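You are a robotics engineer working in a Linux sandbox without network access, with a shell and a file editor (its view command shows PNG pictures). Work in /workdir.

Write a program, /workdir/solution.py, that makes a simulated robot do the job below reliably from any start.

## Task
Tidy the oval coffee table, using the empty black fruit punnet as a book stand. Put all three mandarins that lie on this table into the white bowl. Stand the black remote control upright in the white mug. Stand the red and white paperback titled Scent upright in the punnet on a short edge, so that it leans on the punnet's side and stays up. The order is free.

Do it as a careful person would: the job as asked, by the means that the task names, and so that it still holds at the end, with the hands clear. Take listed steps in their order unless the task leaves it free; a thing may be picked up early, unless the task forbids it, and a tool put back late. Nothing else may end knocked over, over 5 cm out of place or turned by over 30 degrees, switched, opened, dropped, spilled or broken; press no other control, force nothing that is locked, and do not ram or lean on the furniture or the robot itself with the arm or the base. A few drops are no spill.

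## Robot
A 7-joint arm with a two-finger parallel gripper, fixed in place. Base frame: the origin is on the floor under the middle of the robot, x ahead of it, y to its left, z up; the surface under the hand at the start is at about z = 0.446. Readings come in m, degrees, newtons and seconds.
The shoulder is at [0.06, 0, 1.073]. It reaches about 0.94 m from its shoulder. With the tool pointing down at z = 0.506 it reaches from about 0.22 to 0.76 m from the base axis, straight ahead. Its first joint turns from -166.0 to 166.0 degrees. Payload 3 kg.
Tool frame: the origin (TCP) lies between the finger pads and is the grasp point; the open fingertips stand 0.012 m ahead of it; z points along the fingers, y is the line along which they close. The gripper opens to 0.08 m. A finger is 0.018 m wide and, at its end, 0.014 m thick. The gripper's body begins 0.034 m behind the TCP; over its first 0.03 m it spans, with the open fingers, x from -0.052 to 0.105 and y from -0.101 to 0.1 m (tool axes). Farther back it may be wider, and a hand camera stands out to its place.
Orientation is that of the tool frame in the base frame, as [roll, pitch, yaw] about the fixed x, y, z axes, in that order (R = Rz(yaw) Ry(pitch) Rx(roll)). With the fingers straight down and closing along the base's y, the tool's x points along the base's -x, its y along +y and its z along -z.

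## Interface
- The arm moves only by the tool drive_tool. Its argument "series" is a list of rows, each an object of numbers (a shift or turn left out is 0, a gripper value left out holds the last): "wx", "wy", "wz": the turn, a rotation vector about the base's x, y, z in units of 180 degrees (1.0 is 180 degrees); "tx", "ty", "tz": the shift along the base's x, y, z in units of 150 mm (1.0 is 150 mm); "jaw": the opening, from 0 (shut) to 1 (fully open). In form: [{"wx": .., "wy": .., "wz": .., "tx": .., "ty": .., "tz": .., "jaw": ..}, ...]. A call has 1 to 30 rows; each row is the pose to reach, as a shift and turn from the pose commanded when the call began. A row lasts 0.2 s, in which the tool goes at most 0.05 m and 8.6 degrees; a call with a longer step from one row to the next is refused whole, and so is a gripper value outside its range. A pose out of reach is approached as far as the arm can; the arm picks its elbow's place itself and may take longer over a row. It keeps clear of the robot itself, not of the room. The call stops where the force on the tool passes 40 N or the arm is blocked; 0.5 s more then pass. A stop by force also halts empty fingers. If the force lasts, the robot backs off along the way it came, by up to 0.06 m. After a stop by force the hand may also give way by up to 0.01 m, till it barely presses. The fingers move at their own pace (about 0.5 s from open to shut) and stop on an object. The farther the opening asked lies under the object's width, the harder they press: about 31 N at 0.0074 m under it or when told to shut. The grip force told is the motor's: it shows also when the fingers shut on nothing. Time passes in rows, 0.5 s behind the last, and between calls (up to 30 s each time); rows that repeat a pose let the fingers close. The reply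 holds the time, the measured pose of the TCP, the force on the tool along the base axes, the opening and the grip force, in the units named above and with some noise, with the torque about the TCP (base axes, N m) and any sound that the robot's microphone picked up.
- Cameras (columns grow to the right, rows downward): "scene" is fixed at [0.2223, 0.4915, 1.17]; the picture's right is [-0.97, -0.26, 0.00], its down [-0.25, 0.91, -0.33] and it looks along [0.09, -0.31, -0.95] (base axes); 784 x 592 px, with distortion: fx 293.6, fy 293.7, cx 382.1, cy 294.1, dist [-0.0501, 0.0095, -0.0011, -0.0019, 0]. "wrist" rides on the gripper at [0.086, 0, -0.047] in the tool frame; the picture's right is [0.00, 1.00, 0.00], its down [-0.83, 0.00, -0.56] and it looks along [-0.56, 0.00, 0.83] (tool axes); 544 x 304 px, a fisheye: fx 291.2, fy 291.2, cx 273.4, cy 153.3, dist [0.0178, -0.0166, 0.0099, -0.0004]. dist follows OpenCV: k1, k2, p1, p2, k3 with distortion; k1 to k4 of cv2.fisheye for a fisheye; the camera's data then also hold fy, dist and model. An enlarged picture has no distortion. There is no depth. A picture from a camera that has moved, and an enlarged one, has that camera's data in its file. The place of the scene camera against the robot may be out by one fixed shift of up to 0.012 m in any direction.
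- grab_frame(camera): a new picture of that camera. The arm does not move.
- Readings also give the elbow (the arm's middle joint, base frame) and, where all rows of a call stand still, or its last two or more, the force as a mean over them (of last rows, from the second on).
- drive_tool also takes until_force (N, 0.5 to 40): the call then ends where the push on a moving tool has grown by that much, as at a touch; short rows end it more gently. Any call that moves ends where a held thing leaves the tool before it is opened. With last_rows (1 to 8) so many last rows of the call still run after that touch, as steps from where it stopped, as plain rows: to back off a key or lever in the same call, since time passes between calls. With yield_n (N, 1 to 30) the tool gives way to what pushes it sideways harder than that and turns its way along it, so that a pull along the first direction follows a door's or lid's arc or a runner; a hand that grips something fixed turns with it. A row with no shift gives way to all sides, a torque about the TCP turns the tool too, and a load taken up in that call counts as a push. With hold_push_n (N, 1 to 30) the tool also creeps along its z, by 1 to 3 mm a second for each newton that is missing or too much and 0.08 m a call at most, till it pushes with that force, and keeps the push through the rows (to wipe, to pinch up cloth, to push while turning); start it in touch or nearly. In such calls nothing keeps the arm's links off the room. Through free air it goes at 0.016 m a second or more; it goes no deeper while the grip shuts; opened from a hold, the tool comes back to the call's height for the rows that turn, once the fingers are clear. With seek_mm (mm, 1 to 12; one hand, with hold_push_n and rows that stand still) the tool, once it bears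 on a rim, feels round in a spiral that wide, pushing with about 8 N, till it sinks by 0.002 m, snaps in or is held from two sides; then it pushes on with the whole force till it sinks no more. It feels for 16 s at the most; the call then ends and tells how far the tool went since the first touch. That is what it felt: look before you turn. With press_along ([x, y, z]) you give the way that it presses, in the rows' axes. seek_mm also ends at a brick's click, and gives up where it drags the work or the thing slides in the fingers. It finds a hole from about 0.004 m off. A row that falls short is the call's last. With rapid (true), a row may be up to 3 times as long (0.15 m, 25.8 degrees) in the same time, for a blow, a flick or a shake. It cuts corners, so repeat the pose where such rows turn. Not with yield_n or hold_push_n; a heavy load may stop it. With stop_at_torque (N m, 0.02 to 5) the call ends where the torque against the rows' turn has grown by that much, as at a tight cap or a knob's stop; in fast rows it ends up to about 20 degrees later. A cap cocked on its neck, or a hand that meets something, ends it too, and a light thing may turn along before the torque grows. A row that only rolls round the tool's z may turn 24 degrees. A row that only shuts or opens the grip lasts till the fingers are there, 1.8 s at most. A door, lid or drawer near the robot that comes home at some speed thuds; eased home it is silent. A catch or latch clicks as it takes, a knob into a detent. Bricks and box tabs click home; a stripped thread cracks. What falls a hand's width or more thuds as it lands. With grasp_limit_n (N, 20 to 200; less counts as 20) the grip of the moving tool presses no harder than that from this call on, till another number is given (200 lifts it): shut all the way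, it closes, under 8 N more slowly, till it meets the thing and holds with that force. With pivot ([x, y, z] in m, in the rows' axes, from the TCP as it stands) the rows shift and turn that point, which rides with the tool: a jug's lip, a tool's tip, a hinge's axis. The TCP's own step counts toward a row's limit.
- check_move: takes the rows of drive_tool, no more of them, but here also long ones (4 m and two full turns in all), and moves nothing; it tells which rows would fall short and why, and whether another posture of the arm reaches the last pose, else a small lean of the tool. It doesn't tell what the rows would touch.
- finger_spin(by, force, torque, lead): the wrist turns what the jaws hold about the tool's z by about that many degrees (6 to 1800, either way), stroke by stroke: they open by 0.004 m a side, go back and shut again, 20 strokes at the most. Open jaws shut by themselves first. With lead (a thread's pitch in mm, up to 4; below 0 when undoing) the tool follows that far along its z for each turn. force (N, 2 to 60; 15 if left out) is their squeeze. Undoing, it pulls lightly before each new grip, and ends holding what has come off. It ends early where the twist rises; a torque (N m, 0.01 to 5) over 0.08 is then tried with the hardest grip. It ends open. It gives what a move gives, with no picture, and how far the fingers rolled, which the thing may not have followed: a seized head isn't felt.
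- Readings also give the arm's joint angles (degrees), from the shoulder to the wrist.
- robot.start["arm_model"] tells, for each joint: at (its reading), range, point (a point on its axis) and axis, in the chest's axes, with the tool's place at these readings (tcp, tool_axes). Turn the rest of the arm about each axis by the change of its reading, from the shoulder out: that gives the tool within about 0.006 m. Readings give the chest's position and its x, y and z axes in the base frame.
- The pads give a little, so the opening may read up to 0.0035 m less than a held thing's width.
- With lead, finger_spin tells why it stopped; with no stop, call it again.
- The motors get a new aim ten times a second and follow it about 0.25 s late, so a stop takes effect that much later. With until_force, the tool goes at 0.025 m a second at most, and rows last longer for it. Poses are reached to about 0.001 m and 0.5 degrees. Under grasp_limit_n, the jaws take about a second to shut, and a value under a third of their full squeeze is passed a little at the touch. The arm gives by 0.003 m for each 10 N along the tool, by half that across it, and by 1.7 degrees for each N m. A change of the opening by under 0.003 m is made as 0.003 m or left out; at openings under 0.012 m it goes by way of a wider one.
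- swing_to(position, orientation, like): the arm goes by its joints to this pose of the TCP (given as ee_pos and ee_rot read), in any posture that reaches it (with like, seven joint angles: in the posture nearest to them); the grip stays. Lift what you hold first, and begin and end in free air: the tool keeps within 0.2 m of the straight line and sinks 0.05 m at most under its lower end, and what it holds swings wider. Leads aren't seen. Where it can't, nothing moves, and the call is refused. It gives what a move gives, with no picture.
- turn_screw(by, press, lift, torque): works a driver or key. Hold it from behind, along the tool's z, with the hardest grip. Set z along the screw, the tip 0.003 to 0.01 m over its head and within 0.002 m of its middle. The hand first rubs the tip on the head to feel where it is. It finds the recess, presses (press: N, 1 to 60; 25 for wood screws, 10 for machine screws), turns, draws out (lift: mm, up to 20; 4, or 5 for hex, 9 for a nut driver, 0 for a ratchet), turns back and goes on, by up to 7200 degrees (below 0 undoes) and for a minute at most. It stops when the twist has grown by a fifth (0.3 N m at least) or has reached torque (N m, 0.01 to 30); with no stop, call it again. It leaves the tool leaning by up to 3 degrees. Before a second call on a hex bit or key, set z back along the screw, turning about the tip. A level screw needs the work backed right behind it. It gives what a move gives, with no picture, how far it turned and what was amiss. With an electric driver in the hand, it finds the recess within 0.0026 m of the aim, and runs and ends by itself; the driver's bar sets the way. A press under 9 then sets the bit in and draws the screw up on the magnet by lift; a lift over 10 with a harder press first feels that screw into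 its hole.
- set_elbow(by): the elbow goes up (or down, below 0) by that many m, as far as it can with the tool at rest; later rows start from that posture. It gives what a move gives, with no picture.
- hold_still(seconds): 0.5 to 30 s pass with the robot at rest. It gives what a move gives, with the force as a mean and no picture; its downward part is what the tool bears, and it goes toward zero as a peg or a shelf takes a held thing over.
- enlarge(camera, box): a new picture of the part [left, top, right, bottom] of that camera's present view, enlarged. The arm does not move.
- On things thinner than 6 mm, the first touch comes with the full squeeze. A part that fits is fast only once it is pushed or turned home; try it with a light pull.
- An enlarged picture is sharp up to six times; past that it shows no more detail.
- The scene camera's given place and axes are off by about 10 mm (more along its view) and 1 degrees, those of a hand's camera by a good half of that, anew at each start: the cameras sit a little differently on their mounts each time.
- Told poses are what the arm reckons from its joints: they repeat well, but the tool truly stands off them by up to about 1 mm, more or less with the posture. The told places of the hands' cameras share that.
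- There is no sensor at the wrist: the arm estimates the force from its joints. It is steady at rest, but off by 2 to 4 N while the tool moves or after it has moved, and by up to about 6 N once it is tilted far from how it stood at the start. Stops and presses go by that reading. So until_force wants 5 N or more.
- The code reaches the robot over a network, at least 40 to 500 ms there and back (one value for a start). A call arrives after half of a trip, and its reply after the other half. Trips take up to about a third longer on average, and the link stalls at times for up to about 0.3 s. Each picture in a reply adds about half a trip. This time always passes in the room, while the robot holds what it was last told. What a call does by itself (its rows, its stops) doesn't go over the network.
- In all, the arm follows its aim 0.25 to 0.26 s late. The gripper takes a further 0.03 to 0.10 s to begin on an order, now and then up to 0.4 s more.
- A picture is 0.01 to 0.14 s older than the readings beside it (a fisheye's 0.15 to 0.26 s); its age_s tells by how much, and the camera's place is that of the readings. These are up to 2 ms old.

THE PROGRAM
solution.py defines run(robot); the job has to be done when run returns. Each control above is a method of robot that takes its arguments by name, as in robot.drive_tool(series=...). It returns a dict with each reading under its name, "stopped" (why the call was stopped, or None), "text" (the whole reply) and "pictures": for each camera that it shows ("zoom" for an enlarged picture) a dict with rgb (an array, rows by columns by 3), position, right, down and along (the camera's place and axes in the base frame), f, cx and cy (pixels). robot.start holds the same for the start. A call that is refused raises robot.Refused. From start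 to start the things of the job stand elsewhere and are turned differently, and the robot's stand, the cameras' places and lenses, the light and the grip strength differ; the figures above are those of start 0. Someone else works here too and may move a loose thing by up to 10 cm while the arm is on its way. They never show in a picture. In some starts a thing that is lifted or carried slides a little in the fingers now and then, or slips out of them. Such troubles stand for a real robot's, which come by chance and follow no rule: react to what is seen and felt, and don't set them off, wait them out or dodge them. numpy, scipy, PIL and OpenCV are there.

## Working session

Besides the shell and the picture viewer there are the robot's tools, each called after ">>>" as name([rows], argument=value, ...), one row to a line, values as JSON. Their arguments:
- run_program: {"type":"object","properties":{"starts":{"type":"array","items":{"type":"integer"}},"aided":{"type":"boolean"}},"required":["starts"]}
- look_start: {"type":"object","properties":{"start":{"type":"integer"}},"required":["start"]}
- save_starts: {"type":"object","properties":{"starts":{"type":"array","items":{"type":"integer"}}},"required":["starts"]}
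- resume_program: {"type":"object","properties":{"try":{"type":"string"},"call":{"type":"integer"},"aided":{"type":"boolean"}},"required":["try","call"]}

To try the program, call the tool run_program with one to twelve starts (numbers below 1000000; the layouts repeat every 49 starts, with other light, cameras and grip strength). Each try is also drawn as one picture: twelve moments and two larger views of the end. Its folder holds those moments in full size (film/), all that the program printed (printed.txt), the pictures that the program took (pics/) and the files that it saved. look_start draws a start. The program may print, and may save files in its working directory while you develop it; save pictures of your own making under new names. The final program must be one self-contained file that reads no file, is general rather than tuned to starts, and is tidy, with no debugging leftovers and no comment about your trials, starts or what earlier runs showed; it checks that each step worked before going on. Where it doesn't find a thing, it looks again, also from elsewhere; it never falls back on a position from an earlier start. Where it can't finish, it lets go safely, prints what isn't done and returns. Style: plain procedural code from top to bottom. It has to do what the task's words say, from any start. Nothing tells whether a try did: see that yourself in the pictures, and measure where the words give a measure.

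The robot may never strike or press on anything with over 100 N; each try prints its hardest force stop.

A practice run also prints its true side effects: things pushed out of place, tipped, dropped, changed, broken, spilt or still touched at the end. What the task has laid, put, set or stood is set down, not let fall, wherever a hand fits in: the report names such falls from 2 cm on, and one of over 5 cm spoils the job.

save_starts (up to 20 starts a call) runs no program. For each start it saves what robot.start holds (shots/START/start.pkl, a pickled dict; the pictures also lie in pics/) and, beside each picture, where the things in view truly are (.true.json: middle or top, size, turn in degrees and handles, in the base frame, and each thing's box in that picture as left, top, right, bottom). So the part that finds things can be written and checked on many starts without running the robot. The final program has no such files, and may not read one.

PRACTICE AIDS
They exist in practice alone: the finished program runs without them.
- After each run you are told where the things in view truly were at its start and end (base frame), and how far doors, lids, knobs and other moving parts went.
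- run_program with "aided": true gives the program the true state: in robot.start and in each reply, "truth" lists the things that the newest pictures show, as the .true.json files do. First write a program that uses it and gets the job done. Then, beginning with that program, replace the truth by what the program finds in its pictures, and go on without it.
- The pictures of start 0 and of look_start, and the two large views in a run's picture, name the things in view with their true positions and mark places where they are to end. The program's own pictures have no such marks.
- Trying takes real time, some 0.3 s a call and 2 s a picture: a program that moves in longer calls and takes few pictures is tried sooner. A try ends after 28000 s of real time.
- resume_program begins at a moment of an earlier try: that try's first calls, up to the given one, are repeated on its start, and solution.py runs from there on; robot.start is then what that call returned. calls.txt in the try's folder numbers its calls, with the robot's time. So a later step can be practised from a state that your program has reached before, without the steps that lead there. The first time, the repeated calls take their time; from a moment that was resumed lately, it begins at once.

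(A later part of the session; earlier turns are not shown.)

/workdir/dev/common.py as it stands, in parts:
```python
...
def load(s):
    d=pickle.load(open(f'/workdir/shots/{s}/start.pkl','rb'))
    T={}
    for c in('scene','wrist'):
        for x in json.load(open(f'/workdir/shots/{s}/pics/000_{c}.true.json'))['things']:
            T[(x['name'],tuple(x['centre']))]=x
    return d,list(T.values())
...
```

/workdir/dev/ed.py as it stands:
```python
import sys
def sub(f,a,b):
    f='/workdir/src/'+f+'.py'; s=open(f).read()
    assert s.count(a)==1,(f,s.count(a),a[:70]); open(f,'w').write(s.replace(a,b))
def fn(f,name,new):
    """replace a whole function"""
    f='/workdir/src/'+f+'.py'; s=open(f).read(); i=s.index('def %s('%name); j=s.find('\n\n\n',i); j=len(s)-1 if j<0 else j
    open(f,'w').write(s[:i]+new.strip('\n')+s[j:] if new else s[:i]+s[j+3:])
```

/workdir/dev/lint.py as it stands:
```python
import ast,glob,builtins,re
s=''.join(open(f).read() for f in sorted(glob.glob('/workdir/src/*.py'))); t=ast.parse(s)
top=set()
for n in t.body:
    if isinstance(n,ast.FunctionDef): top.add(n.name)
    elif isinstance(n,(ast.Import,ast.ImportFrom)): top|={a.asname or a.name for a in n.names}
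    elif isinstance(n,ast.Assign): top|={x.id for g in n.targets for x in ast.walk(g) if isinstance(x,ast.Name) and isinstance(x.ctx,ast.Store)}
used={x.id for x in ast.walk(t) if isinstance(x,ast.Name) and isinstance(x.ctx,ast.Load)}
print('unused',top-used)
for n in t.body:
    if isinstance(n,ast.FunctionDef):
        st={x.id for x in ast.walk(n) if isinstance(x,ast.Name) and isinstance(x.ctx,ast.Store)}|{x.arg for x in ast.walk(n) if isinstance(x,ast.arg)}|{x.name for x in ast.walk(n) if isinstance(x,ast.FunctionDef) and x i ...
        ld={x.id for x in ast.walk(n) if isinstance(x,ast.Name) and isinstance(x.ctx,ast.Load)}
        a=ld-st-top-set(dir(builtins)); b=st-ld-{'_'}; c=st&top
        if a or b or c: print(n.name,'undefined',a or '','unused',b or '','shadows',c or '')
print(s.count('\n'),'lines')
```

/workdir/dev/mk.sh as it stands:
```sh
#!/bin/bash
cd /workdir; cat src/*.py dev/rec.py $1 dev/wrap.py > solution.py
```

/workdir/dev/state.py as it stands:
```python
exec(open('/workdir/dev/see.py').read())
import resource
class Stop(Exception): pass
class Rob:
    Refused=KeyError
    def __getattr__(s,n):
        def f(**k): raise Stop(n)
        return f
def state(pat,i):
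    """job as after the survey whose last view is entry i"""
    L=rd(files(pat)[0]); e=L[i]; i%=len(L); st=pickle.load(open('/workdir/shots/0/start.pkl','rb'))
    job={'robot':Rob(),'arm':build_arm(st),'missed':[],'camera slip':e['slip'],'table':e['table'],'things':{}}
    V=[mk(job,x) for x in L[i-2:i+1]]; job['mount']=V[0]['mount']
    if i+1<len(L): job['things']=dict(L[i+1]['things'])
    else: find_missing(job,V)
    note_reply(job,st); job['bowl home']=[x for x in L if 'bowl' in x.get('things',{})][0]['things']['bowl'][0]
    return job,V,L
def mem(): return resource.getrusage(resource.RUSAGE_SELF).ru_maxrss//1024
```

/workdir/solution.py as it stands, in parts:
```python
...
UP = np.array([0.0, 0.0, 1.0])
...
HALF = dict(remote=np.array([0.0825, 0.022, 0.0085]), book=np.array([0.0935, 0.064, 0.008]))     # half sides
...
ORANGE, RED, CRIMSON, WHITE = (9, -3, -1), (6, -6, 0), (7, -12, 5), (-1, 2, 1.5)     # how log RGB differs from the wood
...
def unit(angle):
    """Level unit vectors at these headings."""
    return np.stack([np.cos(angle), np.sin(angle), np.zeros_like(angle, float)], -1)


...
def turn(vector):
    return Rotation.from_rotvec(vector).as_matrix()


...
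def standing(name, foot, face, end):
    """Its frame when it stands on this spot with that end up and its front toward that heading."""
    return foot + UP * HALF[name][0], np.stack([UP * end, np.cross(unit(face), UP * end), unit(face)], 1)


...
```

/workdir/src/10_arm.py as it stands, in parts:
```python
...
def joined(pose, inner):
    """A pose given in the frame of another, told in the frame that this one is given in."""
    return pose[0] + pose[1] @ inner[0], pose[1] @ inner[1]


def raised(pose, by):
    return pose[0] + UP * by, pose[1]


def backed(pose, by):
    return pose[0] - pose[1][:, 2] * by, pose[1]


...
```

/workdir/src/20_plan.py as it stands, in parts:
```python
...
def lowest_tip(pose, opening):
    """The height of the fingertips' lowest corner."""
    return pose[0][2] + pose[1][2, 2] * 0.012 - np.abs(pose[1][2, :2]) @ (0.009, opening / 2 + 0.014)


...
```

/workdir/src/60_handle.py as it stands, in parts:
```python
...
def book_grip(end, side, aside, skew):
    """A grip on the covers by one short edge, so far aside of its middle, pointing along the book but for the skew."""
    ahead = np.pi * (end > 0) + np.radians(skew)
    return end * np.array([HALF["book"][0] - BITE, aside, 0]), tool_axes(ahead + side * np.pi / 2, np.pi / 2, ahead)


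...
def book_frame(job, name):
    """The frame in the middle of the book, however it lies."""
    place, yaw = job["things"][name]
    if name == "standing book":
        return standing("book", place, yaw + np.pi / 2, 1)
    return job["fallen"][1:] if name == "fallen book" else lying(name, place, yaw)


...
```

View /tmp/a.png

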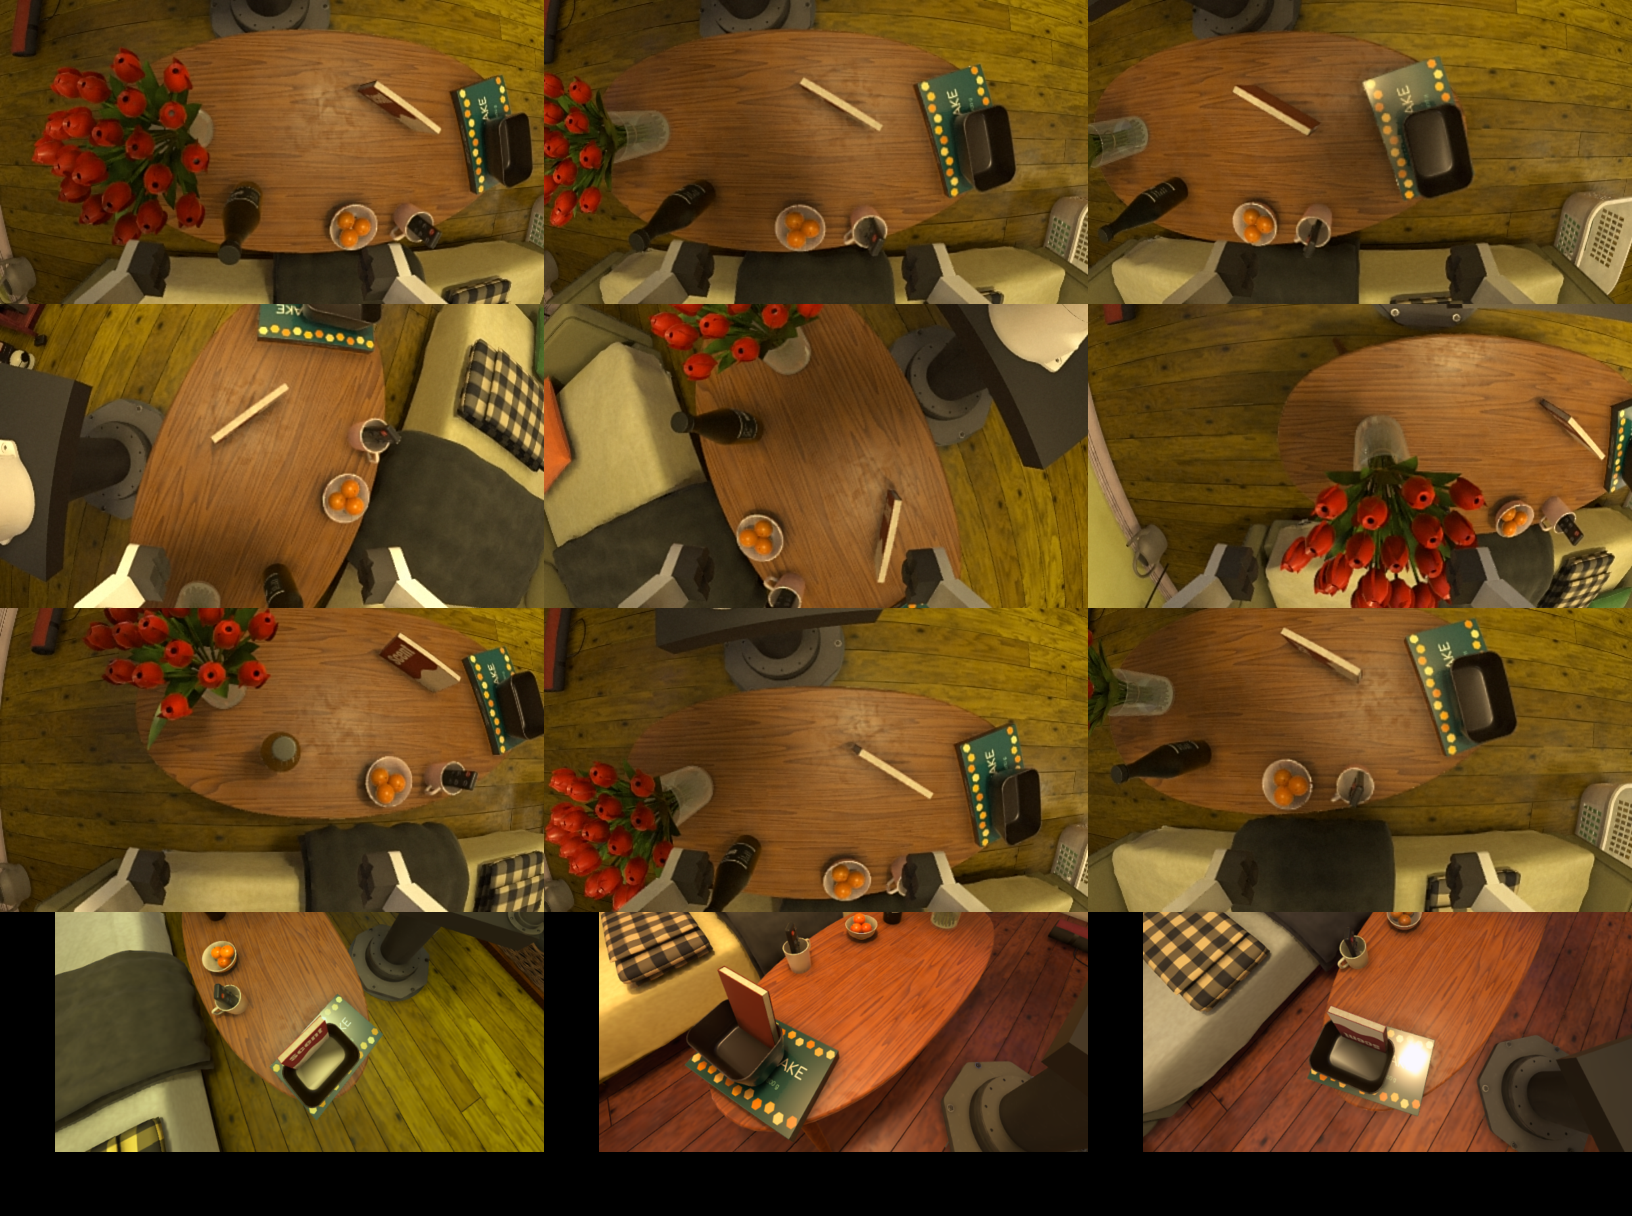

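```bash
cd /workdir && rm -rf src_bak3 && cp -r src src_bak3 && cp solution.py solution_037.py && cd dev && python - <<'EOF'
from ed import sub, fn
sub("00_head", """    "standing book": [(0, 0.064, 0.008, 0, 0, 0.187)],
""", """    "standing book": [(0, 0.064, 0.008, 0, 0, 0.187)],
    "book on spine": [(0, 0.0935, 0.008, 0, 0, 0.128)],
    "book on pages": [(0, 0.0935, 0.008, 0, 0, 0.128)],
""")
sub("01_shapes", """    "standing book": [(WHITE, 0, 0.0625, 0.0075, [(0.187, 0)])],
""", """    "standing book": [(WHITE, 0, 0.0625, 0.0075, [(0.187, 0)])],
    "book on spine": [(WHITE, 0, 0.0925, 0.0075, [(0.128, 0)])],
    "book on pages": [(CRIMSON, 0, 0.0925, 0.0075, [(0.01, 0), (0.128, 0)])],
""")
sub("01_shapes", """# The book lies face up or is upright in the punnet; if it slips, it may land face down, on end or aslant.
BOOKS = {"book", "upright book", "turned book", "standing book", "fallen book"}
""", """# The book lies face up or is upright in the punnet; if it slips, it may land face down, on an edge or aslant.
SLIPPED = ("turned book", "standing book", "book on spine", "book on pages")
BOOKS = {"book", "upright book", "fallen book", *SLIPPED}
""")
sub("01_shapes", """    "standing book": (0.007, range(0, 180, 6), 0.5)}""", """    "standing book": (0.007, range(0, 180, 6), 0.5),
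    "book on spine": (0.007, range(0, 180, 5), 0.5),
    "book on pages": (0.009, range(0, 180, 6), 0.55)}""")
sub("50_find", """    if name in ("remote", "punnet", "turned book", "standing book") and""", """    if name in ("remote", "punnet", *SLIPPED) and""")
sub("50_find", """"mandarin 3", "turned book", "standing book"):""", """"mandarin 3", *SLIPPED):""")
sub("60_handle", """        return standing("book", place, yaw + np.pi / 2, 1)
""", """        return standing("book", place, yaw + np.pi / 2, 1)
    if name in ("book on spine", "book on pages"):
        return place + UP * HALF["book"][1], turn(unit(yaw) * np.pi / 2) @ turn(UP * yaw)
""")
EOF
cd /workdir; python dev/lint.py; cat dev/wrap.py dev/rec.py; ls /tmp/*.py; bash dev/mk.sh
```

```text
unused {'run'}
1885 lines


import sys as _sys, time as _time
_run,_close_in=run,close_in
def close_in(job,name,ways,*a,**k):
    p=_close_in(job,name,ways,*a,**k)
    if type(job['robot']).__name__!='Dry': print('  ~',name,ways.__name__,p and (str(p['note']).replace('np.float64',''),'c%.2f'%p['cost']))
    return p
class _Logged:
    def __init__(s,r): s.r=r; s.start=r.start; s.Refused=r.Refused; s.n=0
    def __getattr__(s,n):
        def f(**k):
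            try: r=s.last=getattr(s.r,n)(**k); s.n+=1
            except s.Refused: s.n+=1; print('   #%d REFUSED'%s.n,n,{a:np.round(b,3).tolist() for a,b in k.items() if a!='series'}); raise
            if n in('drive_tool','swing_to'):
                st=r['stopped']
                print('   #%d'%s.n,n[:5],r['time'],len(k.get('series',[])),k.get('until_force',''),r['ee_pos'],'F',r['ft_force'],'o',r['opening'],'q',np.round(r['joint angles']).astype(int).tolist(),'like %s'%np.round(k['like']).astype(int).tolist() if 'like' in k and np.abs(np.array(k['like'])-r['joint angles']).max()>8 else '','STOP '+st[:100] if st else '')
            return r
        return f
def run(robot):
    if type(robot).__name__=='Dry': return _run(robot)
    out=_sys.stdout; _sys.stdout=open('log.txt','w',buffering=1)
    try: _run(_Logged(robot))
    finally: _sys.stdout=out; print(' '.join(l.split()[1][:4] if l.startswith('STEP') else l.strip() for l in open('log.txt') if not l.startswith(' '))[-400:],'cpu %d'%_time.process_time())


import pickle as _pickle, sys as _sys, time as _time
np.set_printoptions(precision=3,suppress=True,linewidth=170)
_LOG=[]; _take_view=take_view; _TR={}
def take_view(job,load=NOTHING):
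    v=_take_view(job,load); f=_sys._getframe(1); tag=[]
    while f: tag.append(f.f_code.co_name+(':'+f.f_locals['name'] if f.f_code.co_name in('look_at','still_there') else '')); f=f.f_back
    if not _LOG: _LOG.append(dict(tag='start',truth=job['robot'].start.get('truth',[]),shoulder=job['arm']['shoulder'],pose=(job['arm']['tcp'],job['arm']['tool']),opening=0.08,load=NOTHING))
    tag=([t for t in tag if ':' in t]+['over' if 'find_table' not in tag else 'first' if 'overviews' in tag else 'rough'])[0]
    v['truth']=[x for x in job['robot'].last.get('truth',[]) if 'button' not in x['name']]; v['n']=len(_LOG)
    _LOG.append(dict(tag=tag,pose=job['pose'],opening=job['opening'],truth=v['truth'],load=load,time=job['reply']['time'],things=dict(job['things']),table=dict(job['table']),slip=job['camera slip'].copy()))
    _pickle.dump(_LOG,open('log.pkl','wb')); return v
def _true_things(T,z):
    th={}; k=0
    for x in T:
        if 'yaw' not in x: continue
        n=x['name']; c=np.array(x['centre']); y=np.radians(x['yaw']); foot=np.array([c[0],c[1],z]); flat=x.get('tilt',0)<20 or x.get('tilt',0)>160
        if n=='rice bowl': th['bowl']=foot,y
        if n=='mug': th['mug']=foot-unit(y)*0.0155,y
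        if n=='fruit punnet': th['punnet']=foot+UP*CAKE_BOX,y
        if n=='television remote': th['remote' if flat else 'upright remote']=foot,y+np.pi/2
        if n=='paperback': th['book' if flat else 'upright book']=foot,y+np.pi
        if n=='mandarin': th['mandarin %d'%k]=c-UP*0.0205,0.0; k+=1
    return th
_search,_find,_refine=search,find,refine; _SC={}
def search(job,views,name,*a):
    r=_search(job,views,name,*a); _SC[name]=r[0]; return r
def refine(*a,**k):
    r=_refine(*a,**k)
    if _sys._getframe(1).f_code.co_name=='still_there': print('  = still',a[2],'view',a[1][0]['n'],'%.2f'%r[0],((r[1]-a[3])*1000).round(1))
    return r
def find(job,views,name,*a):
    r=_find(job,views,name,*a); e=''
    T=_true_things([x for v in views[-3:] for x in v.get('truth',[])],job['table']['place'][2]); c=[t for n,t in T.items() if kind(n)==kind(name)]
    if r and c:
        p,y=job['things'][name]; t=min(c,key=lambda t:np.linalg.norm(t[0]-p)); e='err %s'%((p-t[0])*1000).round(1)+(' %.1f'%np.degrees(wrap(y-t[1])) if name in('mug','remote','book','punnet') else '')
    print('  = find',name,'views',[v.get('n',0) for v in views][-3:],r,'%.2f'%_SC.get(name,0),job['things'][name][0] if r else '',e)
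    return r
def _named(f):
    def g(job,name):
        b=job['reply']; t=_time.process_time(); print(' TRY',f.__name__,name); f(job,name)
        if job['reply'] is not b: print('STEP',f.__name__,name,'cpu %.0f'%(_time.process_time()-t))
    return g
for _n in 'move_aside mandarin_to_bowl pull_bowl hook_mandarin rake_mandarin return_bowl remote_to_mug book_to_punnet'.split(): globals()[_n]=_named(globals()[_n])
_still=still_there
def still_there(job,name,load):
    r=_still(job,name,load); print('  = still',name,r); return r
/tmp/a.py
/tmp/b.py
/tmp/dbg.py
/tmp/p.py
/tmp/res.py
/tmp/see2.py
/tmp/sol_mock.py
/tmp/t1.py
/tmp/t2.py
/tmp/v.py
/tmp/x.py
```

>>> run_program(starts=[1828], aided=true)

```text
start 1828: the program ran to its end; ended at 642 s after 342 calls; force stops 0; side effects: none; picture: runs/038_start1828/film.png
truly, at the start (base frame, m): mandarin middle [0.508, 0.072, 0.464], turned -163.0 degrees; rice bowl middle [0.717, 0.128, 0.472], turned -88.0 degrees; mandarin middle [0.685, -0.005, 0.464], turned -23.0 degrees; television remote middle [0.579, 0.309, 0.452], turned -83.0 degrees; mug middle [0.738, 0.276, 0.49], turned -60.0 degrees; paperback middle [0.336, 0.022, 0.452], turned 100.0 degrees; fruit punnet middle [0.569, 0.579, 0.53], turned -171.0 degrees; mandarin middle [0.361, 0.211, 0.464], turned -112.0 degrees; tied tulip bunch middle [0.461, -0.245, 0.66], turned 173.0 degrees; bottle cap middle [0.62, -0.121, 0.752], turned -37.0 degrees; wine bottle middle [0.62, -0.121, 0.6], turned -37.0 degrees; flower vase middle [0.439, -0.235, 0.541], turned 173.0 degrees
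truly, at the end (base frame, m): mandarin middle [0.724, 0.152, 0.483], turned 157.0 degrees; rice bowl middle [0.717, 0.128, 0.472], turned -88.0 degrees; mandarin middle [0.705, 0.115, 0.47], turned -106.0 degrees; television remote middle [0.732, 0.29, 0.531], turned -30.0 degrees; mug middle [0.738, 0.276, 0.49], turned -60.0 degrees; paperback middle [0.587, 0.527, 0.583], turned -80.0 degrees; fruit punnet middle [0.568, 0.577, 0.53], turned -170.0 degrees; mandarin middle [0.743, 0.115, 0.492], turned -15.0 degrees; bottle cap middle [0.62, -0.121, 0.752], turned -37.0 degrees; tied tulip bunch middle [0.461, -0.245, 0.66], turned 173.0 degrees
truly, parts that move: remote volume down button slides from 0 (shut) to 2 (open) mm: -0 at the start, -0 to -0 on the way, -0 at the end; remote volume up button slides from 0 (shut) to 2 (open) mm: -0 at the start, -0 to -0 on the way, -0 at the end; remote channel down button slides from 0 (shut) to 2 (open) mm: -0 at the start, -0 to -0 on the way, -0 at the end; remote power button slides from 0 (shut) to 2 (open) mm: -0 at the start, -0 to -0 on the way, -0 at the end; remote mute button slides from 0 (shut) to 2 (open) mm: -0 at the start, -0 to -0 on the way, -0 at the end; remote channel up button slides from 0 (shut) to 2 (open) mm: -0 at the start, -0 to -0 on the way, -0 at the end
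mand mand mand mand mand mand remo remo book book The job is done. cpu 94
```

```bash
cd /workdir; grep -n "STOP\|STEP\|REFUSED" runs/038_start1828/log.txt | cut -c1-230; python dev/mkres.py 038_start1828 322; grep -n "STEP book" -B14 runs/038_start1828/log.txt | head -20 | cut -c1-150; grep -n "#3[01][0-9] " runs/038_start1828/log.txt | head -3
```

```text
40:   #38 drive 84.4 30 5.5 [0.5573, 0.1739, 0.4562] F [1.5, 0.6, 0.1] o 0.0203 q [19, 81, 0, 94, -3, 5, 2]  STOP stopped in row 19: the force on the tool changed by as much as was asked; the commanded pose now lie
72:STEP mandarin_to_bowl mandarin 3 cpu 3
111:STEP mandarin_to_bowl mandarin 2 cpu 3
138:   #122 swing 230.0 0  [0.4267, 0.1985, 0.5523] F [0.5, 1.5, -0.9] o 0.0 q [52, 64, -10, 118, 87, 8, 50] like [37, 63, -6, 113, 56, 3, 53] STOP the held thing left the tool; the commanded pose is now the measured one
140:STEP mandarin_to_bowl mandarin 1 cpu 2
166:   #142 drive 265.1 5  [0.4128, 0.2188, 0.5492] F [0.9, 0.0, -1.7] o 0.0 q [32, 62, 1, 129, 3, -11, 57]  STOP stopped in row 5: the held thing left the tool; the commanded pose is now the measured one
167:STEP mandarin_to_bowl mandarin 1 cpu 1
194:   #163 swing 299.9 0  [0.5226, 0.1966, 0.5656] F [0.6, 0.1, -0.3] o 0.0 q [23, 62, -1, 119, -4, -8, 6] like [21, 62, 0, 116, -2, -8, 17] STOP the held thing left the tool; the commanded pose is now the measured one
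196:STEP mandarin_to_bowl mandarin 1 cpu 2
236:STEP mandarin_to_bowl mandarin 1 cpu 2
265:STEP remote_to_mug remote cpu 4
306:   #256 drive 462.5 15 5.5 [0.7283, 0.2816, 0.5779] F [0.3, -0.2, -0.5] o 0.0437 q [26, 81, -8, 68, 111, 34, -134]  STOP stopped in row 11: the force on the tool changed by as much as was asked; the commanded pose now lie
311:STEP remote_to_mug remote cpu 2
347:STEP book_to_punnet book cpu 9
384:   #323 drive 614.9 20 5.5 [0.5339, 0.5412, 0.6633] F [2.0, 0.2, 0.5] o 0.0161 q [87, 79, -41, 91, 0, -1, 73]  STOP stopped in row 4: the force on the tool changed by as much as was asked; the commanded pose now lies
393:STEP book_to_punnet book cpu 3
333-   #278 swing 506.1 0  [0.4739, 0.1639, 0.7169] F [0.7, 0.6, -0.7] o 0.0697 q [55, 37, -25, 136, 95, 22, -135]  
334-   #279 swing 508.0 0  [0.3322, 0.0484, 0.6455] F [2.2, 0.6, 0.7] o 0.0697 q [64, 53, -20, 142, 124, 6, -174]  
335-  = find book views [54] True 0.84 [0.335 0.022 0.444] err [-0.6  0.3  0. ] 0.2
336-  ~ book shove_ways ('(0, -15, 0.016)', 'c4.23')
337-   #282 drive 512.3 8  [0.3382, -0.0823, 0.5013] F [0.9, 2.4, -0.3] o 0.0697 q [61, 89, -27, 124, 139, 27, -186]  
338-   #283 drive 514.7 8 8 [0.3394, -0.0924, 0.4634] F [1.0, 0.7, -0.6] o 0.0697 q [60, 96, -27, 118, 140, 27, -185]  
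339-   #284 drive 521.4 30 16 [0.3318, -0.0458, 0.4634] F [1.4, -0.8, 0.4] o 0.0697 q [63, 92, -23, 117, 140, 22, -183]  
340-   #285 drive 528.2 30 16 [0.3228, 0.0002, 0.4632] F [1.9, -1.5, 1.7] o 0.0697 q [64, 89, -20, 116, 140, 17, -181]  
341-   #286 drive 535.0 30 16 [0.3142, 0.0471, 0.4636] F [2.0, -0.9, -0.2] o 0.0697 q [66, 86, -16, 114, 139, 11, -178]  
342-   #287 drive 541.8 30 16 [0.3063, 0.0941, 0.4638] F [0.8, -0.6, 2.0] o 0.0697 q [66, 84, -12, 112, 137, 5, -174]  
343-   #288 drive 548.5 30 16 [0.2977, 0.141, 0.4633] F [0.7, 0.2, 1.0] o 0.0697 q [64, 83, -8, 108, 135, -2, -172]  
344-   #289 drive 550.3 5 16 [0.296, 0.1488, 0.4633] F [0.8, 0.0, 1.3] o 0.0697 q [64, 83, -7, 107, 134, -3, -171]  
345-   #290 drive 551.9 4  [0.2966, 0.146, 0.4825] F [1.0, 0.8, -1.1] o 0.0697 q [64, 80, -7, 110, 136, -3, -174]  
346-   #291 drive 553.1 2  [0.2947, 0.1593, 0.5309] F [1.1, 2.3, -0.3] o 0.0697 q [64, 71, -6, 118, 134, -4, -172]  
347:STEP book_to_punnet book cpu 9
--
379-  = find punnet views [59] True 0.51 [0.574 0.581 0.486] err [ 4.9  2.3 -0. ] -179.6
380-  ~ punnet punnet_ways ('(-1.5707963267948966, 0)', 'c-0.14')
381-   #320 drive 607.1 1  [0.5339, 0.5405, 0.7722] F [0.3, -0.1, -2.9] o 0.0161 q [90, 63, -43, 103, -4, 1, 69]  
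382-   #321 drive 610.5 13 8 [0.5335, 0.5408, 0.7086] F [1.0, 0.4, -2.4] o 0.0161 q [88, 72, -41, 97, -2, -1, 71]  
354:   #302 swing 570.2 0  [0.5018, 0.4268, 1.0444] F [0.2, 1.4, 0.1] o 0.0798 q [36, 22, 3, 90, 15, 83, 43]  
366:   #305 drive 578.6 2  [0.5009, 0.4278, 1.0446] F [0.3, 2.0, -0.9] o 0.0549 q [36, 22, 3, 90, 15, 83, 43]  
367:   #306 swing 580.5 0  [0.3688, 0.4639, 0.7674] F [0.8, 1.2, 0.4] o 0.0549 q [60, 41, 1, 105, -20, 58, 64]  
```

```bash
cd /workdir; python dev/mkres.py 038_start1828 306
```

```text
(no output)
```

>>> resume_program(try="037_start1828", call=277, aided=true)

```text
start 1828: the program ran to its end; ended at 612 s after 48 calls; force stops 0; side effects: none; picture: runs/039_start1828/film.png
truly, at the start (base frame, m): mandarin middle [0.508, 0.072, 0.464], turned -163.0 degrees; rice bowl middle [0.717, 0.128, 0.472], turned -88.0 degrees; mandarin middle [0.685, -0.005, 0.464], turned -23.0 degrees; television remote middle [0.579, 0.309, 0.452], turned -83.0 degrees; mug middle [0.738, 0.276, 0.49], turned -60.0 degrees; paperback middle [0.336, 0.022, 0.452], turned 100.0 degrees; fruit punnet middle [0.569, 0.579, 0.53], turned -171.0 degrees; mandarin middle [0.361, 0.211, 0.464], turned -112.0 degrees; tied tulip bunch middle [0.461, -0.245, 0.66], turned 173.0 degrees; bottle cap middle [0.62, -0.121, 0.752], turned -37.0 degrees; wine bottle middle [0.62, -0.121, 0.6], turned -37.0 degrees; flower vase middle [0.439, -0.235, 0.541], turned 173.0 degrees
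truly, at the end (base frame, m): mandarin middle [0.726, 0.152, 0.48], turned 166.0 degrees; rice bowl middle [0.718, 0.129, 0.472], turned -88.0 degrees; mandarin middle [0.707, 0.114, 0.47], turned -102.0 degrees; television remote middle [0.733, 0.293, 0.531], turned -30.0 degrees; mug middle [0.738, 0.276, 0.49], turned -60.0 degrees; paperback middle [0.601, 0.527, 0.583], turned -81.0 degrees; fruit punnet middle [0.578, 0.577, 0.53], turned -171.0 degrees; mandarin middle [0.745, 0.116, 0.493], turned 23.0 degrees; bottle cap middle [0.62, -0.121, 0.752], turned -37.0 degrees; tied tulip bunch middle [0.461, -0.245, 0.66], turned 173.0 degrees
truly, parts that move: remote volume down button slides from 0 (shut) to 2 (open) mm: -0 at the start, -0 to -0 on the way, -0 at the end; remote volume up button slides from 0 (shut) to 2 (open) mm: -0 at the start, -0 to -0 on the way, -0 at the end; remote channel down button slides from 0 (shut) to 2 (open) mm: -0 at the start, -0 to -0 on the way, -0 at the end; remote channel up button slides from 0 (shut) to 2 (open) mm: -0 at the start, -0 to -0 on the way, -0 at the end; remote power button slides from 0 (shut) to 2 (open) mm: -0 at the start, -0 to -0 on the way, -0 at the end; remote mute button slides from 0 (shut) to 2 (open) mm: -0 at the start, -0 to -0 on the way, -0 at the end
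book [] cpu 12
```

```bash
cd /workdir; cut -c1-210 runs/039_start1828/log.txt
```

```text
   #4 swing 536.9 0  [0.484, -0.0433, 1.0485] F [1.3, 2.6, -0.3] o 0.0801 q [55, -6, -60, 123, -4, 86, 5]  
   #7 swing 540.8 0  [0.5142, 0.1945, 1.0484] F [1.5, 1.0, 0.9] o 0.0801 q [62, 9, -45, 112, 16, 87, 18]  
   #10 swing 544.4 0  [0.501, 0.4282, 1.0448] F [-0.3, 1.4, -0.1] o 0.0801 q [72, 28, -41, 89, 31, 89, 33]  
  = find punnet views [2, 3, 4] True 0.84 [0.571 0.58  0.486] err [2.  1.3 0. ] 179.3
  = find box views [2, 3, 4] True 0.44 [0.537 0.565 0.444] 
  = find book views [2, 3, 4] False 0.20  
  = find upright book views [2, 3, 4] False 0.26  
  = find bowl views [2, 3, 4] True 0.88 [0.719 0.129 0.444] err [ 1.2 -0.  -0. ]
  = find mug views [2, 3, 4] True 0.70 [0.731 0.288 0.444] err [ 0.8 -1.1  0. ] 1.3
  = find bottle views [2, 3, 4] True 0.50 [ 0.62  -0.121  0.444] 
  = find vase views [2, 3, 4] True 0.23 [ 0.44  -0.23   0.444] 
  = find mandarin 1 views [2, 3, 4] True 0.69 [0.748 0.115 0.474] err [ 3.3 -1.2  1.9]
  = find mandarin 2 views [2, 3, 4] True 0.67 [0.727 0.152 0.465] err [0.5 0.4 5.5]
  = find mandarin 3 views [2, 3, 4] True 0.70 [0.71  0.115 0.451] err [2.9 1.3 1.8]
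  = find turned book views [2, 3, 4] False 0.22  
  = find standing book views [2, 3, 4] False 0.23  
  = find book on spine views [2, 3, 4] True 0.87 [0.444 0.253 0.444] 
 TRY book_to_punnet book on spine
   #13 drive 557.1 2  [0.5009, 0.4286, 1.0448] F [1.3, 1.2, 0.3] o 0.045 q [72, 28, -41, 89, 31, 88, 33]  
   #14 swing 559.5 0  [0.5225, 0.3539, 0.6614] F [1.2, 2.5, 0.5] o 0.045 q [48, 80, -13, 51, 4, 97, -14]  
  = find book on spine views [5] True 0.89 [0.442 0.253 0.444] 
  ~ book on spine top_ways ('((1, 1, (0.046), 42),)', 'c2.44')
   #17 drive 563.2 5  [0.5061, 0.3357, 0.5811] F [1.8, 3.3, 1.3] o 0.045 q [46, 90, -12, 46, 4, 92, -13]  
   #18 drive 565.6 8 8 [0.489, 0.3135, 0.5542] F [0.7, 2.7, 0.9] o 0.045 q [47, 87, -12, 56, 4, 85, -13]  
   #19 drive 566.9 2  [0.4891, 0.3136, 0.5543] F [0.5, 2.6, 1.4] o 0.0161 q [47, 87, -12, 56, 4, 84, -13]  
   #20 drive 568.3 3  [0.4884, 0.3127, 0.6138] F [1.6, 2.9, -3.0] o 0.0161 q [48, 75, -12, 70, 3, 82, -14]  
   #21 swing 570.6 0  [0.5528, 0.4114, 0.6798] F [0.9, 1.2, -3.2] o 0.0161 q [70, 64, -28, 89, -3, 44, 27]  
   #22 swing 572.8 0  [0.5265, 0.5367, 0.835] F [1.7, -0.3, -4.1] o 0.0161 q [93, 54, -46, 108, -6, 5, 67]  
   #23 swing 574.0 0  [0.5303, 0.541, 0.7718] F [1.7, 0.1, -2.4] o 0.0161 q [90, 63, -43, 103, -3, 2, 69]  
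  = find punnet views [6] True 0.52 [0.574 0.582 0.486] err [4.8 2.6 0. ] 179.6
  ~ punnet punnet_ways ('(-1.5707963267948966, 0)', 'c-0.15')
   #26 drive 576.8 1  [0.5326, 0.5424, 0.7723] F [1.0, -0.4, -3.6] o 0.0161 q [90, 63, -43, 102, -4, 2, 69]  
   #27 drive 580.2 13 8 [0.5333, 0.5418, 0.709] F [1.5, 0.4, -2.7] o 0.0161 q [88, 72, -41, 96, -1, 0, 72]  
   #28 drive 583.0 10 8 [0.5334, 0.5425, 0.6628] F [1.8, -0.2, -2.9] o 0.0161 q [87, 79, -41, 91, 0, 0, 74]  
   #29 drive 585.1 20 5.5 [0.5335, 0.5423, 0.6611] F [0.9, -0.1, -1.6] o 0.0161 q [87, 79, -41, 90, 0, 0, 74]  STOP stopped in row 7: the force on the tool changed by as much as was asked; the commanded pose no
  = still punnet view 7 0.57 [ 6.2  2.2 -0. ]
  = still punnet True
   #32 drive 590.2 13  [0.5378, 0.5081, 0.6607] F [1.5, -0.6, -2.2] o 0.0161 q [84, 77, -38, 98, 2, -14, 75]  
   #33 drive 591.4 2  [0.5379, 0.5083, 0.661] F [0.6, -0.8, -0.8] o 0.0211 q [84, 77, -38, 98, 2, -14, 75]  
   #34 drive 592.6 2  [0.5378, 0.5083, 0.6608] F [0.6, -0.7, -0.9] o 0.0281 q [84, 77, -38, 98, 2, -14, 75]  
   #35 drive 594.0 2  [0.5378, 0.5083, 0.6609] F [0.7, -0.7, -0.9] o 0.0499 q [84, 77, -38, 98, 2, -14, 75]  
   #36 drive 595.5 4  [0.5184, 0.5024, 0.6836] F [1.6, -1.1, -0.2] o 0.0499 q [87, 73, -39, 105, 2, -16, 74]  
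   #37 drive 596.7 2  [0.4922, 0.4943, 0.7125] F [1.1, -0.2, -1.7] o 0.0499 q [92, 68, -40, 113, 3, -17, 73]  
STEP book_to_punnet book on spine cpu 3
   #38 drive 598.1 2  [0.4923, 0.4943, 0.7123] F [1.2, -0.5, -1.7] o 0.0801 q [92, 68, -40, 113, 3, -17, 73]  
   #39 swing 600.3 0  [0.5619, 0.4601, 0.8387] F [1.6, 0.9, -2.0] o 0.0801 q [81, 47, -39, 102, 15, 35, 54]  
   #40 swing 602.5 0  [0.5008, 0.4287, 1.0445] F [0.3, 0.7, 0.9] o 0.0801 q [72, 28, -40, 90, 31, 88, 33]  
   #43 swing 606.7 0  [0.5135, 0.1962, 1.0486] F [1.0, 1.3, -0.4] o 0.0801 q [64, 9, -47, 112, 16, 87, 18]  
   #46 swing 610.0 0  [0.4837, -0.0429, 1.0482] F [1.1, 1.5, -0.3] o 0.0801 q [54, -7, -59, 123, -4, 86, 6]  
  = find upright book views [8, 9, 10] True 0.93 [0.605 0.51  0.486] err [  3.6 -17.   42. ]
  = find bowl views [8, 9, 10] True 0.88 [0.719 0.129 0.444] err [ 1.  -0.2 -0. ]
  = find mug views [8, 9, 10] True 0.72 [0.731 0.288 0.444] err [ 0.9 -1.2 -0. ] 1.5
  = find bottle views [8, 9, 10] True 0.50 [ 0.62  -0.122  0.444] 
  = find vase views [8, 9, 10] True 0.23 [ 0.44  -0.23   0.444] 
  = find mandarin 1 views [8, 9, 10] True 0.70 [0.749 0.114 0.475] err [ 3.6 -1.7  2.7]
  = find mandarin 2 views [8, 9, 10] True 0.66 [0.727 0.153 0.465] err [0.6 0.6 5.6]
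  = find mandarin 3 views [8, 9, 10] True 0.70 [0.71  0.116 0.452] err [3.1 1.7 2.4]
[]
```

View /workdir/runs/039_start1828/film.png

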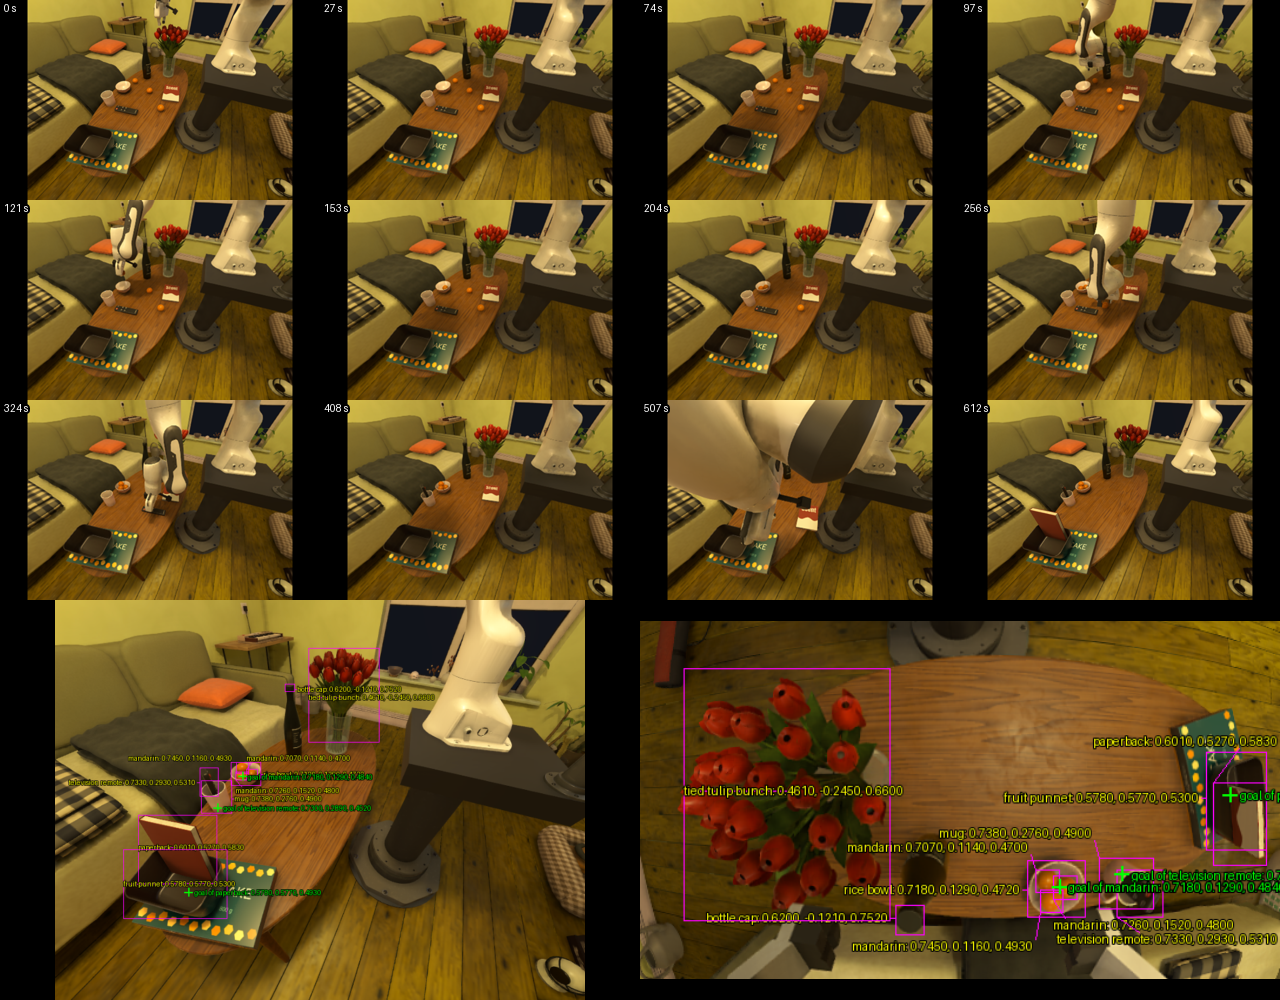

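```bash
cd /workdir; python - <<'EOF'
import pickle
for r in ('039_start1828','038_start1828'):
    L=pickle.load(open(f'runs/{r}/log.pkl','rb'))
    for e in L[-7:]:
        print(r,e['tag'],e['pose'][0].round(3),[{k:v for k,v in x.items() if k in('centre','yaw','tilt','size')} for x in e['truth'] if x['name']=='paperback'])
EOF
cat /tmp/t1.py /tmp/t2.py | head -60
```

```text
039_start1828 over [0.501 0.428 1.045] [{'centre': [0.442, 0.253, 0.508], 'size': [0.187, 0.128, 0.016], 'yaw': 52.0, 'tilt': 90}]
039_start1828 look_at:book on spine [0.522 0.354 0.661] [{'centre': [0.442, 0.253, 0.508], 'size': [0.187, 0.128, 0.016], 'yaw': 52.0, 'tilt': 90}]
039_start1828 look_at:punnet [0.53  0.541 0.772] [{'centre': [0.585, 0.548, 0.7], 'size': [0.187, 0.128, 0.016], 'yaw': -173.0, 'tilt': 90}]
039_start1828 still_there:punnet [0.534 0.542 0.661] [{'centre': [0.587, 0.55, 0.59], 'size': [0.187, 0.128, 0.016], 'yaw': -172.0, 'tilt': 90}]
039_start1828 over [0.501 0.428 1.045] [{'centre': [0.601, 0.527, 0.583], 'size': [0.187, 0.128, 0.016], 'yaw': -81.0, 'tilt': 101}]
039_start1828 over [0.514 0.196 1.049] [{'centre': [0.601, 0.527, 0.583], 'size': [0.187, 0.128, 0.016], 'yaw': -81.0, 'tilt': 101}]
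039_start1828 over [ 0.483 -0.042  1.048] [{'centre': [0.601, 0.527, 0.583], 'size': [0.187, 0.128, 0.016], 'yaw': -81.0, 'tilt': 101}]
038_start1828 over [0.501 0.427 1.044] [{'centre': [0.295, 0.253, 0.452], 'size': [0.187, 0.128, 0.016], 'yaw': 100.0, 'tilt': 0}]
038_start1828 look_at:book [0.166 0.379 0.565] [{'centre': [0.295, 0.253, 0.452], 'size': [0.187, 0.128, 0.016], 'yaw': 100.0, 'tilt': 0}]
038_start1828 look_at:punnet [0.53  0.54  0.772] [{'centre': [0.579, 0.547, 0.692], 'size': [0.187, 0.128, 0.016], 'yaw': 28.0, 'tilt': 90}]
038_start1828 still_there:punnet [0.534 0.541 0.663] [{'centre': [0.583, 0.549, 0.583], 'size': [0.187, 0.128, 0.016], 'yaw': 139.0, 'tilt': 90}]
038_start1828 over [0.5   0.428 1.044] [{'centre': [0.587, 0.527, 0.583], 'size': [0.187, 0.128, 0.016], 'yaw': -80.0, 'tilt': 98}]
038_start1828 over [0.514 0.195 1.049] [{'centre': [0.587, 0.527, 0.583], 'size': [0.187, 0.128, 0.016], 'yaw': -80.0, 'tilt': 98}]
038_start1828 over [ 0.484 -0.041  1.049] [{'centre': [0.587, 0.527, 0.583], 'size': [0.187, 0.128, 0.016], 'yaw': -80.0, 'tilt': 98}]
exec(open('/workdir/dev/state.py').read())
for pat,i in (('034_start41',55),('034_start14',44)):
    job,V,L=state(pat,i); t=job['table']; p,y=job['things']['book']
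    C=p+np.array(list(product((-1,1),(-1,1),(0,))))*HALF['book']@turn(UP*y).T
    print(((C-t['place'])@turn(UP*t['yaw'])*1000)[:,:2].round().tolist(), ((L[i-3]['things']['book'][0]-t['place'])@turn(UP*t['yaw'])*1000).round())
import sys; sys.argv=['x','-q']
exec(open('/workdir/dev/dry.py').read())
ims=[]
for n in (25,42):
    r=Dry(n); job={"robot": r, "arm": build_arm(r.start), "things": {}, "missed": [], "camera slip": np.zeros(6)}; note_reply(job,r.start); first_survey(job); job['bowl home']=job['things']['bowl'][0]
    name='bowl'; bowl, shift = job["things"][name][0], bowl_too_far(job) + 0.004
    print(n,'bowl',bowl,np.linalg.norm((bowl-job['arm']['shoulder'])[:2]),shift)
    for skew in np.radians(np.arange(-60,61,10)):
        goal=bowl - unit(outward(job, bowl) + skew) * (shift / np.cos(skew))
        there = dict(job, things={**{other: job["things"][other] for other in STANDING}, name: (goal, 0.0)})
        back = choose(there, push_ways(there, name, near_home(job)), hand_balls(0.05), obstacles(there, name), 0.002)
        only=dict(job,things={o:job['things'][o] for o in STANDING})
        print('  ',round(np.degrees(skew)),bool(free_goals(job,[(0,goal)])),bool(free_goals(only,[(0,goal)])),back and (back['note'],round(back['cost'],2),round(back['gap'],3)))
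    G=level_grid(np.array([0.55,0.25,r.z]),0.0,(0.45,0.5),0.0015); im=np.full(G.shape,255,np.uint8); im[beyond_edge(job['table'],G)<0]=(190,210,230)
    for b in obstacles(job): im[gaps((G*(1,1,0)+UP*(b[6]+0.005))[...,None,:],0,[b])<=0]//=np.uint8(2)
    ims.append(im[::-1])
cv2.imwrite('/workdir/view/a.jpg',np.hstack(ims))
```

```bash
cd /workdir/dev && python - <<'EOF'
from ed import sub, fn
fn("60_handle","top_ways",'''
def top_ways(job, name, grips):
    """Ways to take the book by its upper part where it stands on the table or leans on something.

    From a long edge it is rolled upright over its far corner, so that its weight doesn't turn it in the fingers."""
    middle, axes = book_frame(job, name)
    ways = []
    for cost, held in grips:
        pose = joined((middle, axes), book_grip(*held))
        if pose[1][2, 2] < -0.35 and lowest_tip(pose, 0.045) > job["table"]["place"][2] + 0.02:
            roll = np.cross(axes[:, 0] * held[0], UP) * np.pi / 2 * (name in ON_LONG_EDGE)
            lifts = [joined((middle + UP * ((np.abs(rolled[2]) - np.abs(axes[2])) @ HALF["book"] + 0.003), rolled),
                            book_grip(*held)) for rolled in turn(np.linspace(roll / 6, roll, 6)) @ axes]
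            poses = [backed(raised(pose, 0.06), 0.07), backed(pose, 0.055), backed(pose, 0.04), pose]
            ways.append((cost + abs(held[3]) / 30, poses + lifts + [raised(lifts[-1], 0.06)], (held,)))
    return ways
''')
sub("60_handle", """    if name in ("book on spine", "book on pages"):""", """    if name in ON_LONG_EDGE:""")
sub("01_shapes", """SLIPPED = ("turned book", "standing book", "book on spine", "book on pages")""", """ON_LONG_EDGE = ("book on spine", "book on pages")
SLIPPED = ("turned book", "standing book", *ON_LONG_EDGE)""")
sub("70_run", """{"standing book", "fallen book"}""", """{"standing book", "fallen book", *ON_LONG_EDGE}""")
EOF
cd /workdir; python dev/lint.py; grep "~ book" runs/038_start1828/log.txt;  python dev/mkres.py 038_start1828 306
```

```text
unused {'run'}
1892 lines
  ~ book shove_ways ('(0, -15, 0.016)', 'c4.23')
  ~ book scoop_ways ('((-1, 1, (0.046), 42), (0.3490658503988659))', 'c3.36')
```

>>> resume_program(try="037_start1828", call=277, aided=true)

```text
start 1828: the program ran to its end; ended at 1120 s after 329 calls; force stops 1, the hardest at 46 N; side effects: punnet was pushed out of place; picture: runs/040_start1828/film.png
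truly, at the start (base frame, m): mandarin middle [0.508, 0.072, 0.464], turned -163.0 degrees; rice bowl middle [0.717, 0.128, 0.472], turned -88.0 degrees; mandarin middle [0.685, -0.005, 0.464], turned -23.0 degrees; television remote middle [0.579, 0.309, 0.452], turned -83.0 degrees; mug middle [0.738, 0.276, 0.49], turned -60.0 degrees; paperback middle [0.336, 0.022, 0.452], turned 100.0 degrees; fruit punnet middle [0.569, 0.579, 0.53], turned -171.0 degrees; mandarin middle [0.361, 0.211, 0.464], turned -112.0 degrees; tied tulip bunch middle [0.461, -0.245, 0.66], turned 173.0 degrees; bottle cap middle [0.62, -0.121, 0.752], turned -37.0 degrees; wine bottle middle [0.62, -0.121, 0.6], turned -37.0 degrees; flower vase middle [0.439, -0.235, 0.541], turned 173.0 degrees
truly, at the end (base frame, m): mandarin middle [0.726, 0.152, 0.48], turned 166.0 degrees; rice bowl middle [0.718, 0.129, 0.472], turned -88.0 degrees; mandarin middle [0.707, 0.114, 0.47], turned -102.0 degrees; television remote middle [0.733, 0.293, 0.531], turned -30.0 degrees; mug middle [0.738, 0.276, 0.49], turned -60.0 degrees; paperback middle [0.463, 0.269, 0.508], turned 52.0 degrees; fruit punnet middle [0.485, 0.559, 0.53], turned 165.0 degrees; mandarin middle [0.745, 0.116, 0.493], turned 23.0 degrees; bottle cap middle [0.62, -0.121, 0.752], turned -37.0 degrees; tied tulip bunch middle [0.461, -0.245, 0.66], turned 173.0 degrees
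truly, parts that move: remote power button slides from 0 (shut) to 2 (open) mm: -0 at the start, -0 to -0 on the way, -0 at the end; remote volume up button slides from 0 (shut) to 2 (open) mm: -0 at the start, -0 to -0 on the way, -0 at the end; remote mute button slides from 0 (shut) to 2 (open) mm: -0 at the start, -0 to -0 on the way, -0 at the end; remote volume down button slides from 0 (shut) to 2 (open) mm: -0 at the start, -0 to -0 on the way, -0 at the end; remote channel up button slides from 0 (shut) to 2 (open) mm: -0 at the start, -0 to -0 on the way, -0 at the end; remote channel down button slides from 0 (shut) to 2 (open) mm: -0 at the start, -0 to -0 on the way, -0 at the end
book book book book book ['the paperback is not seen standing in the punnet'] cpu 70
```

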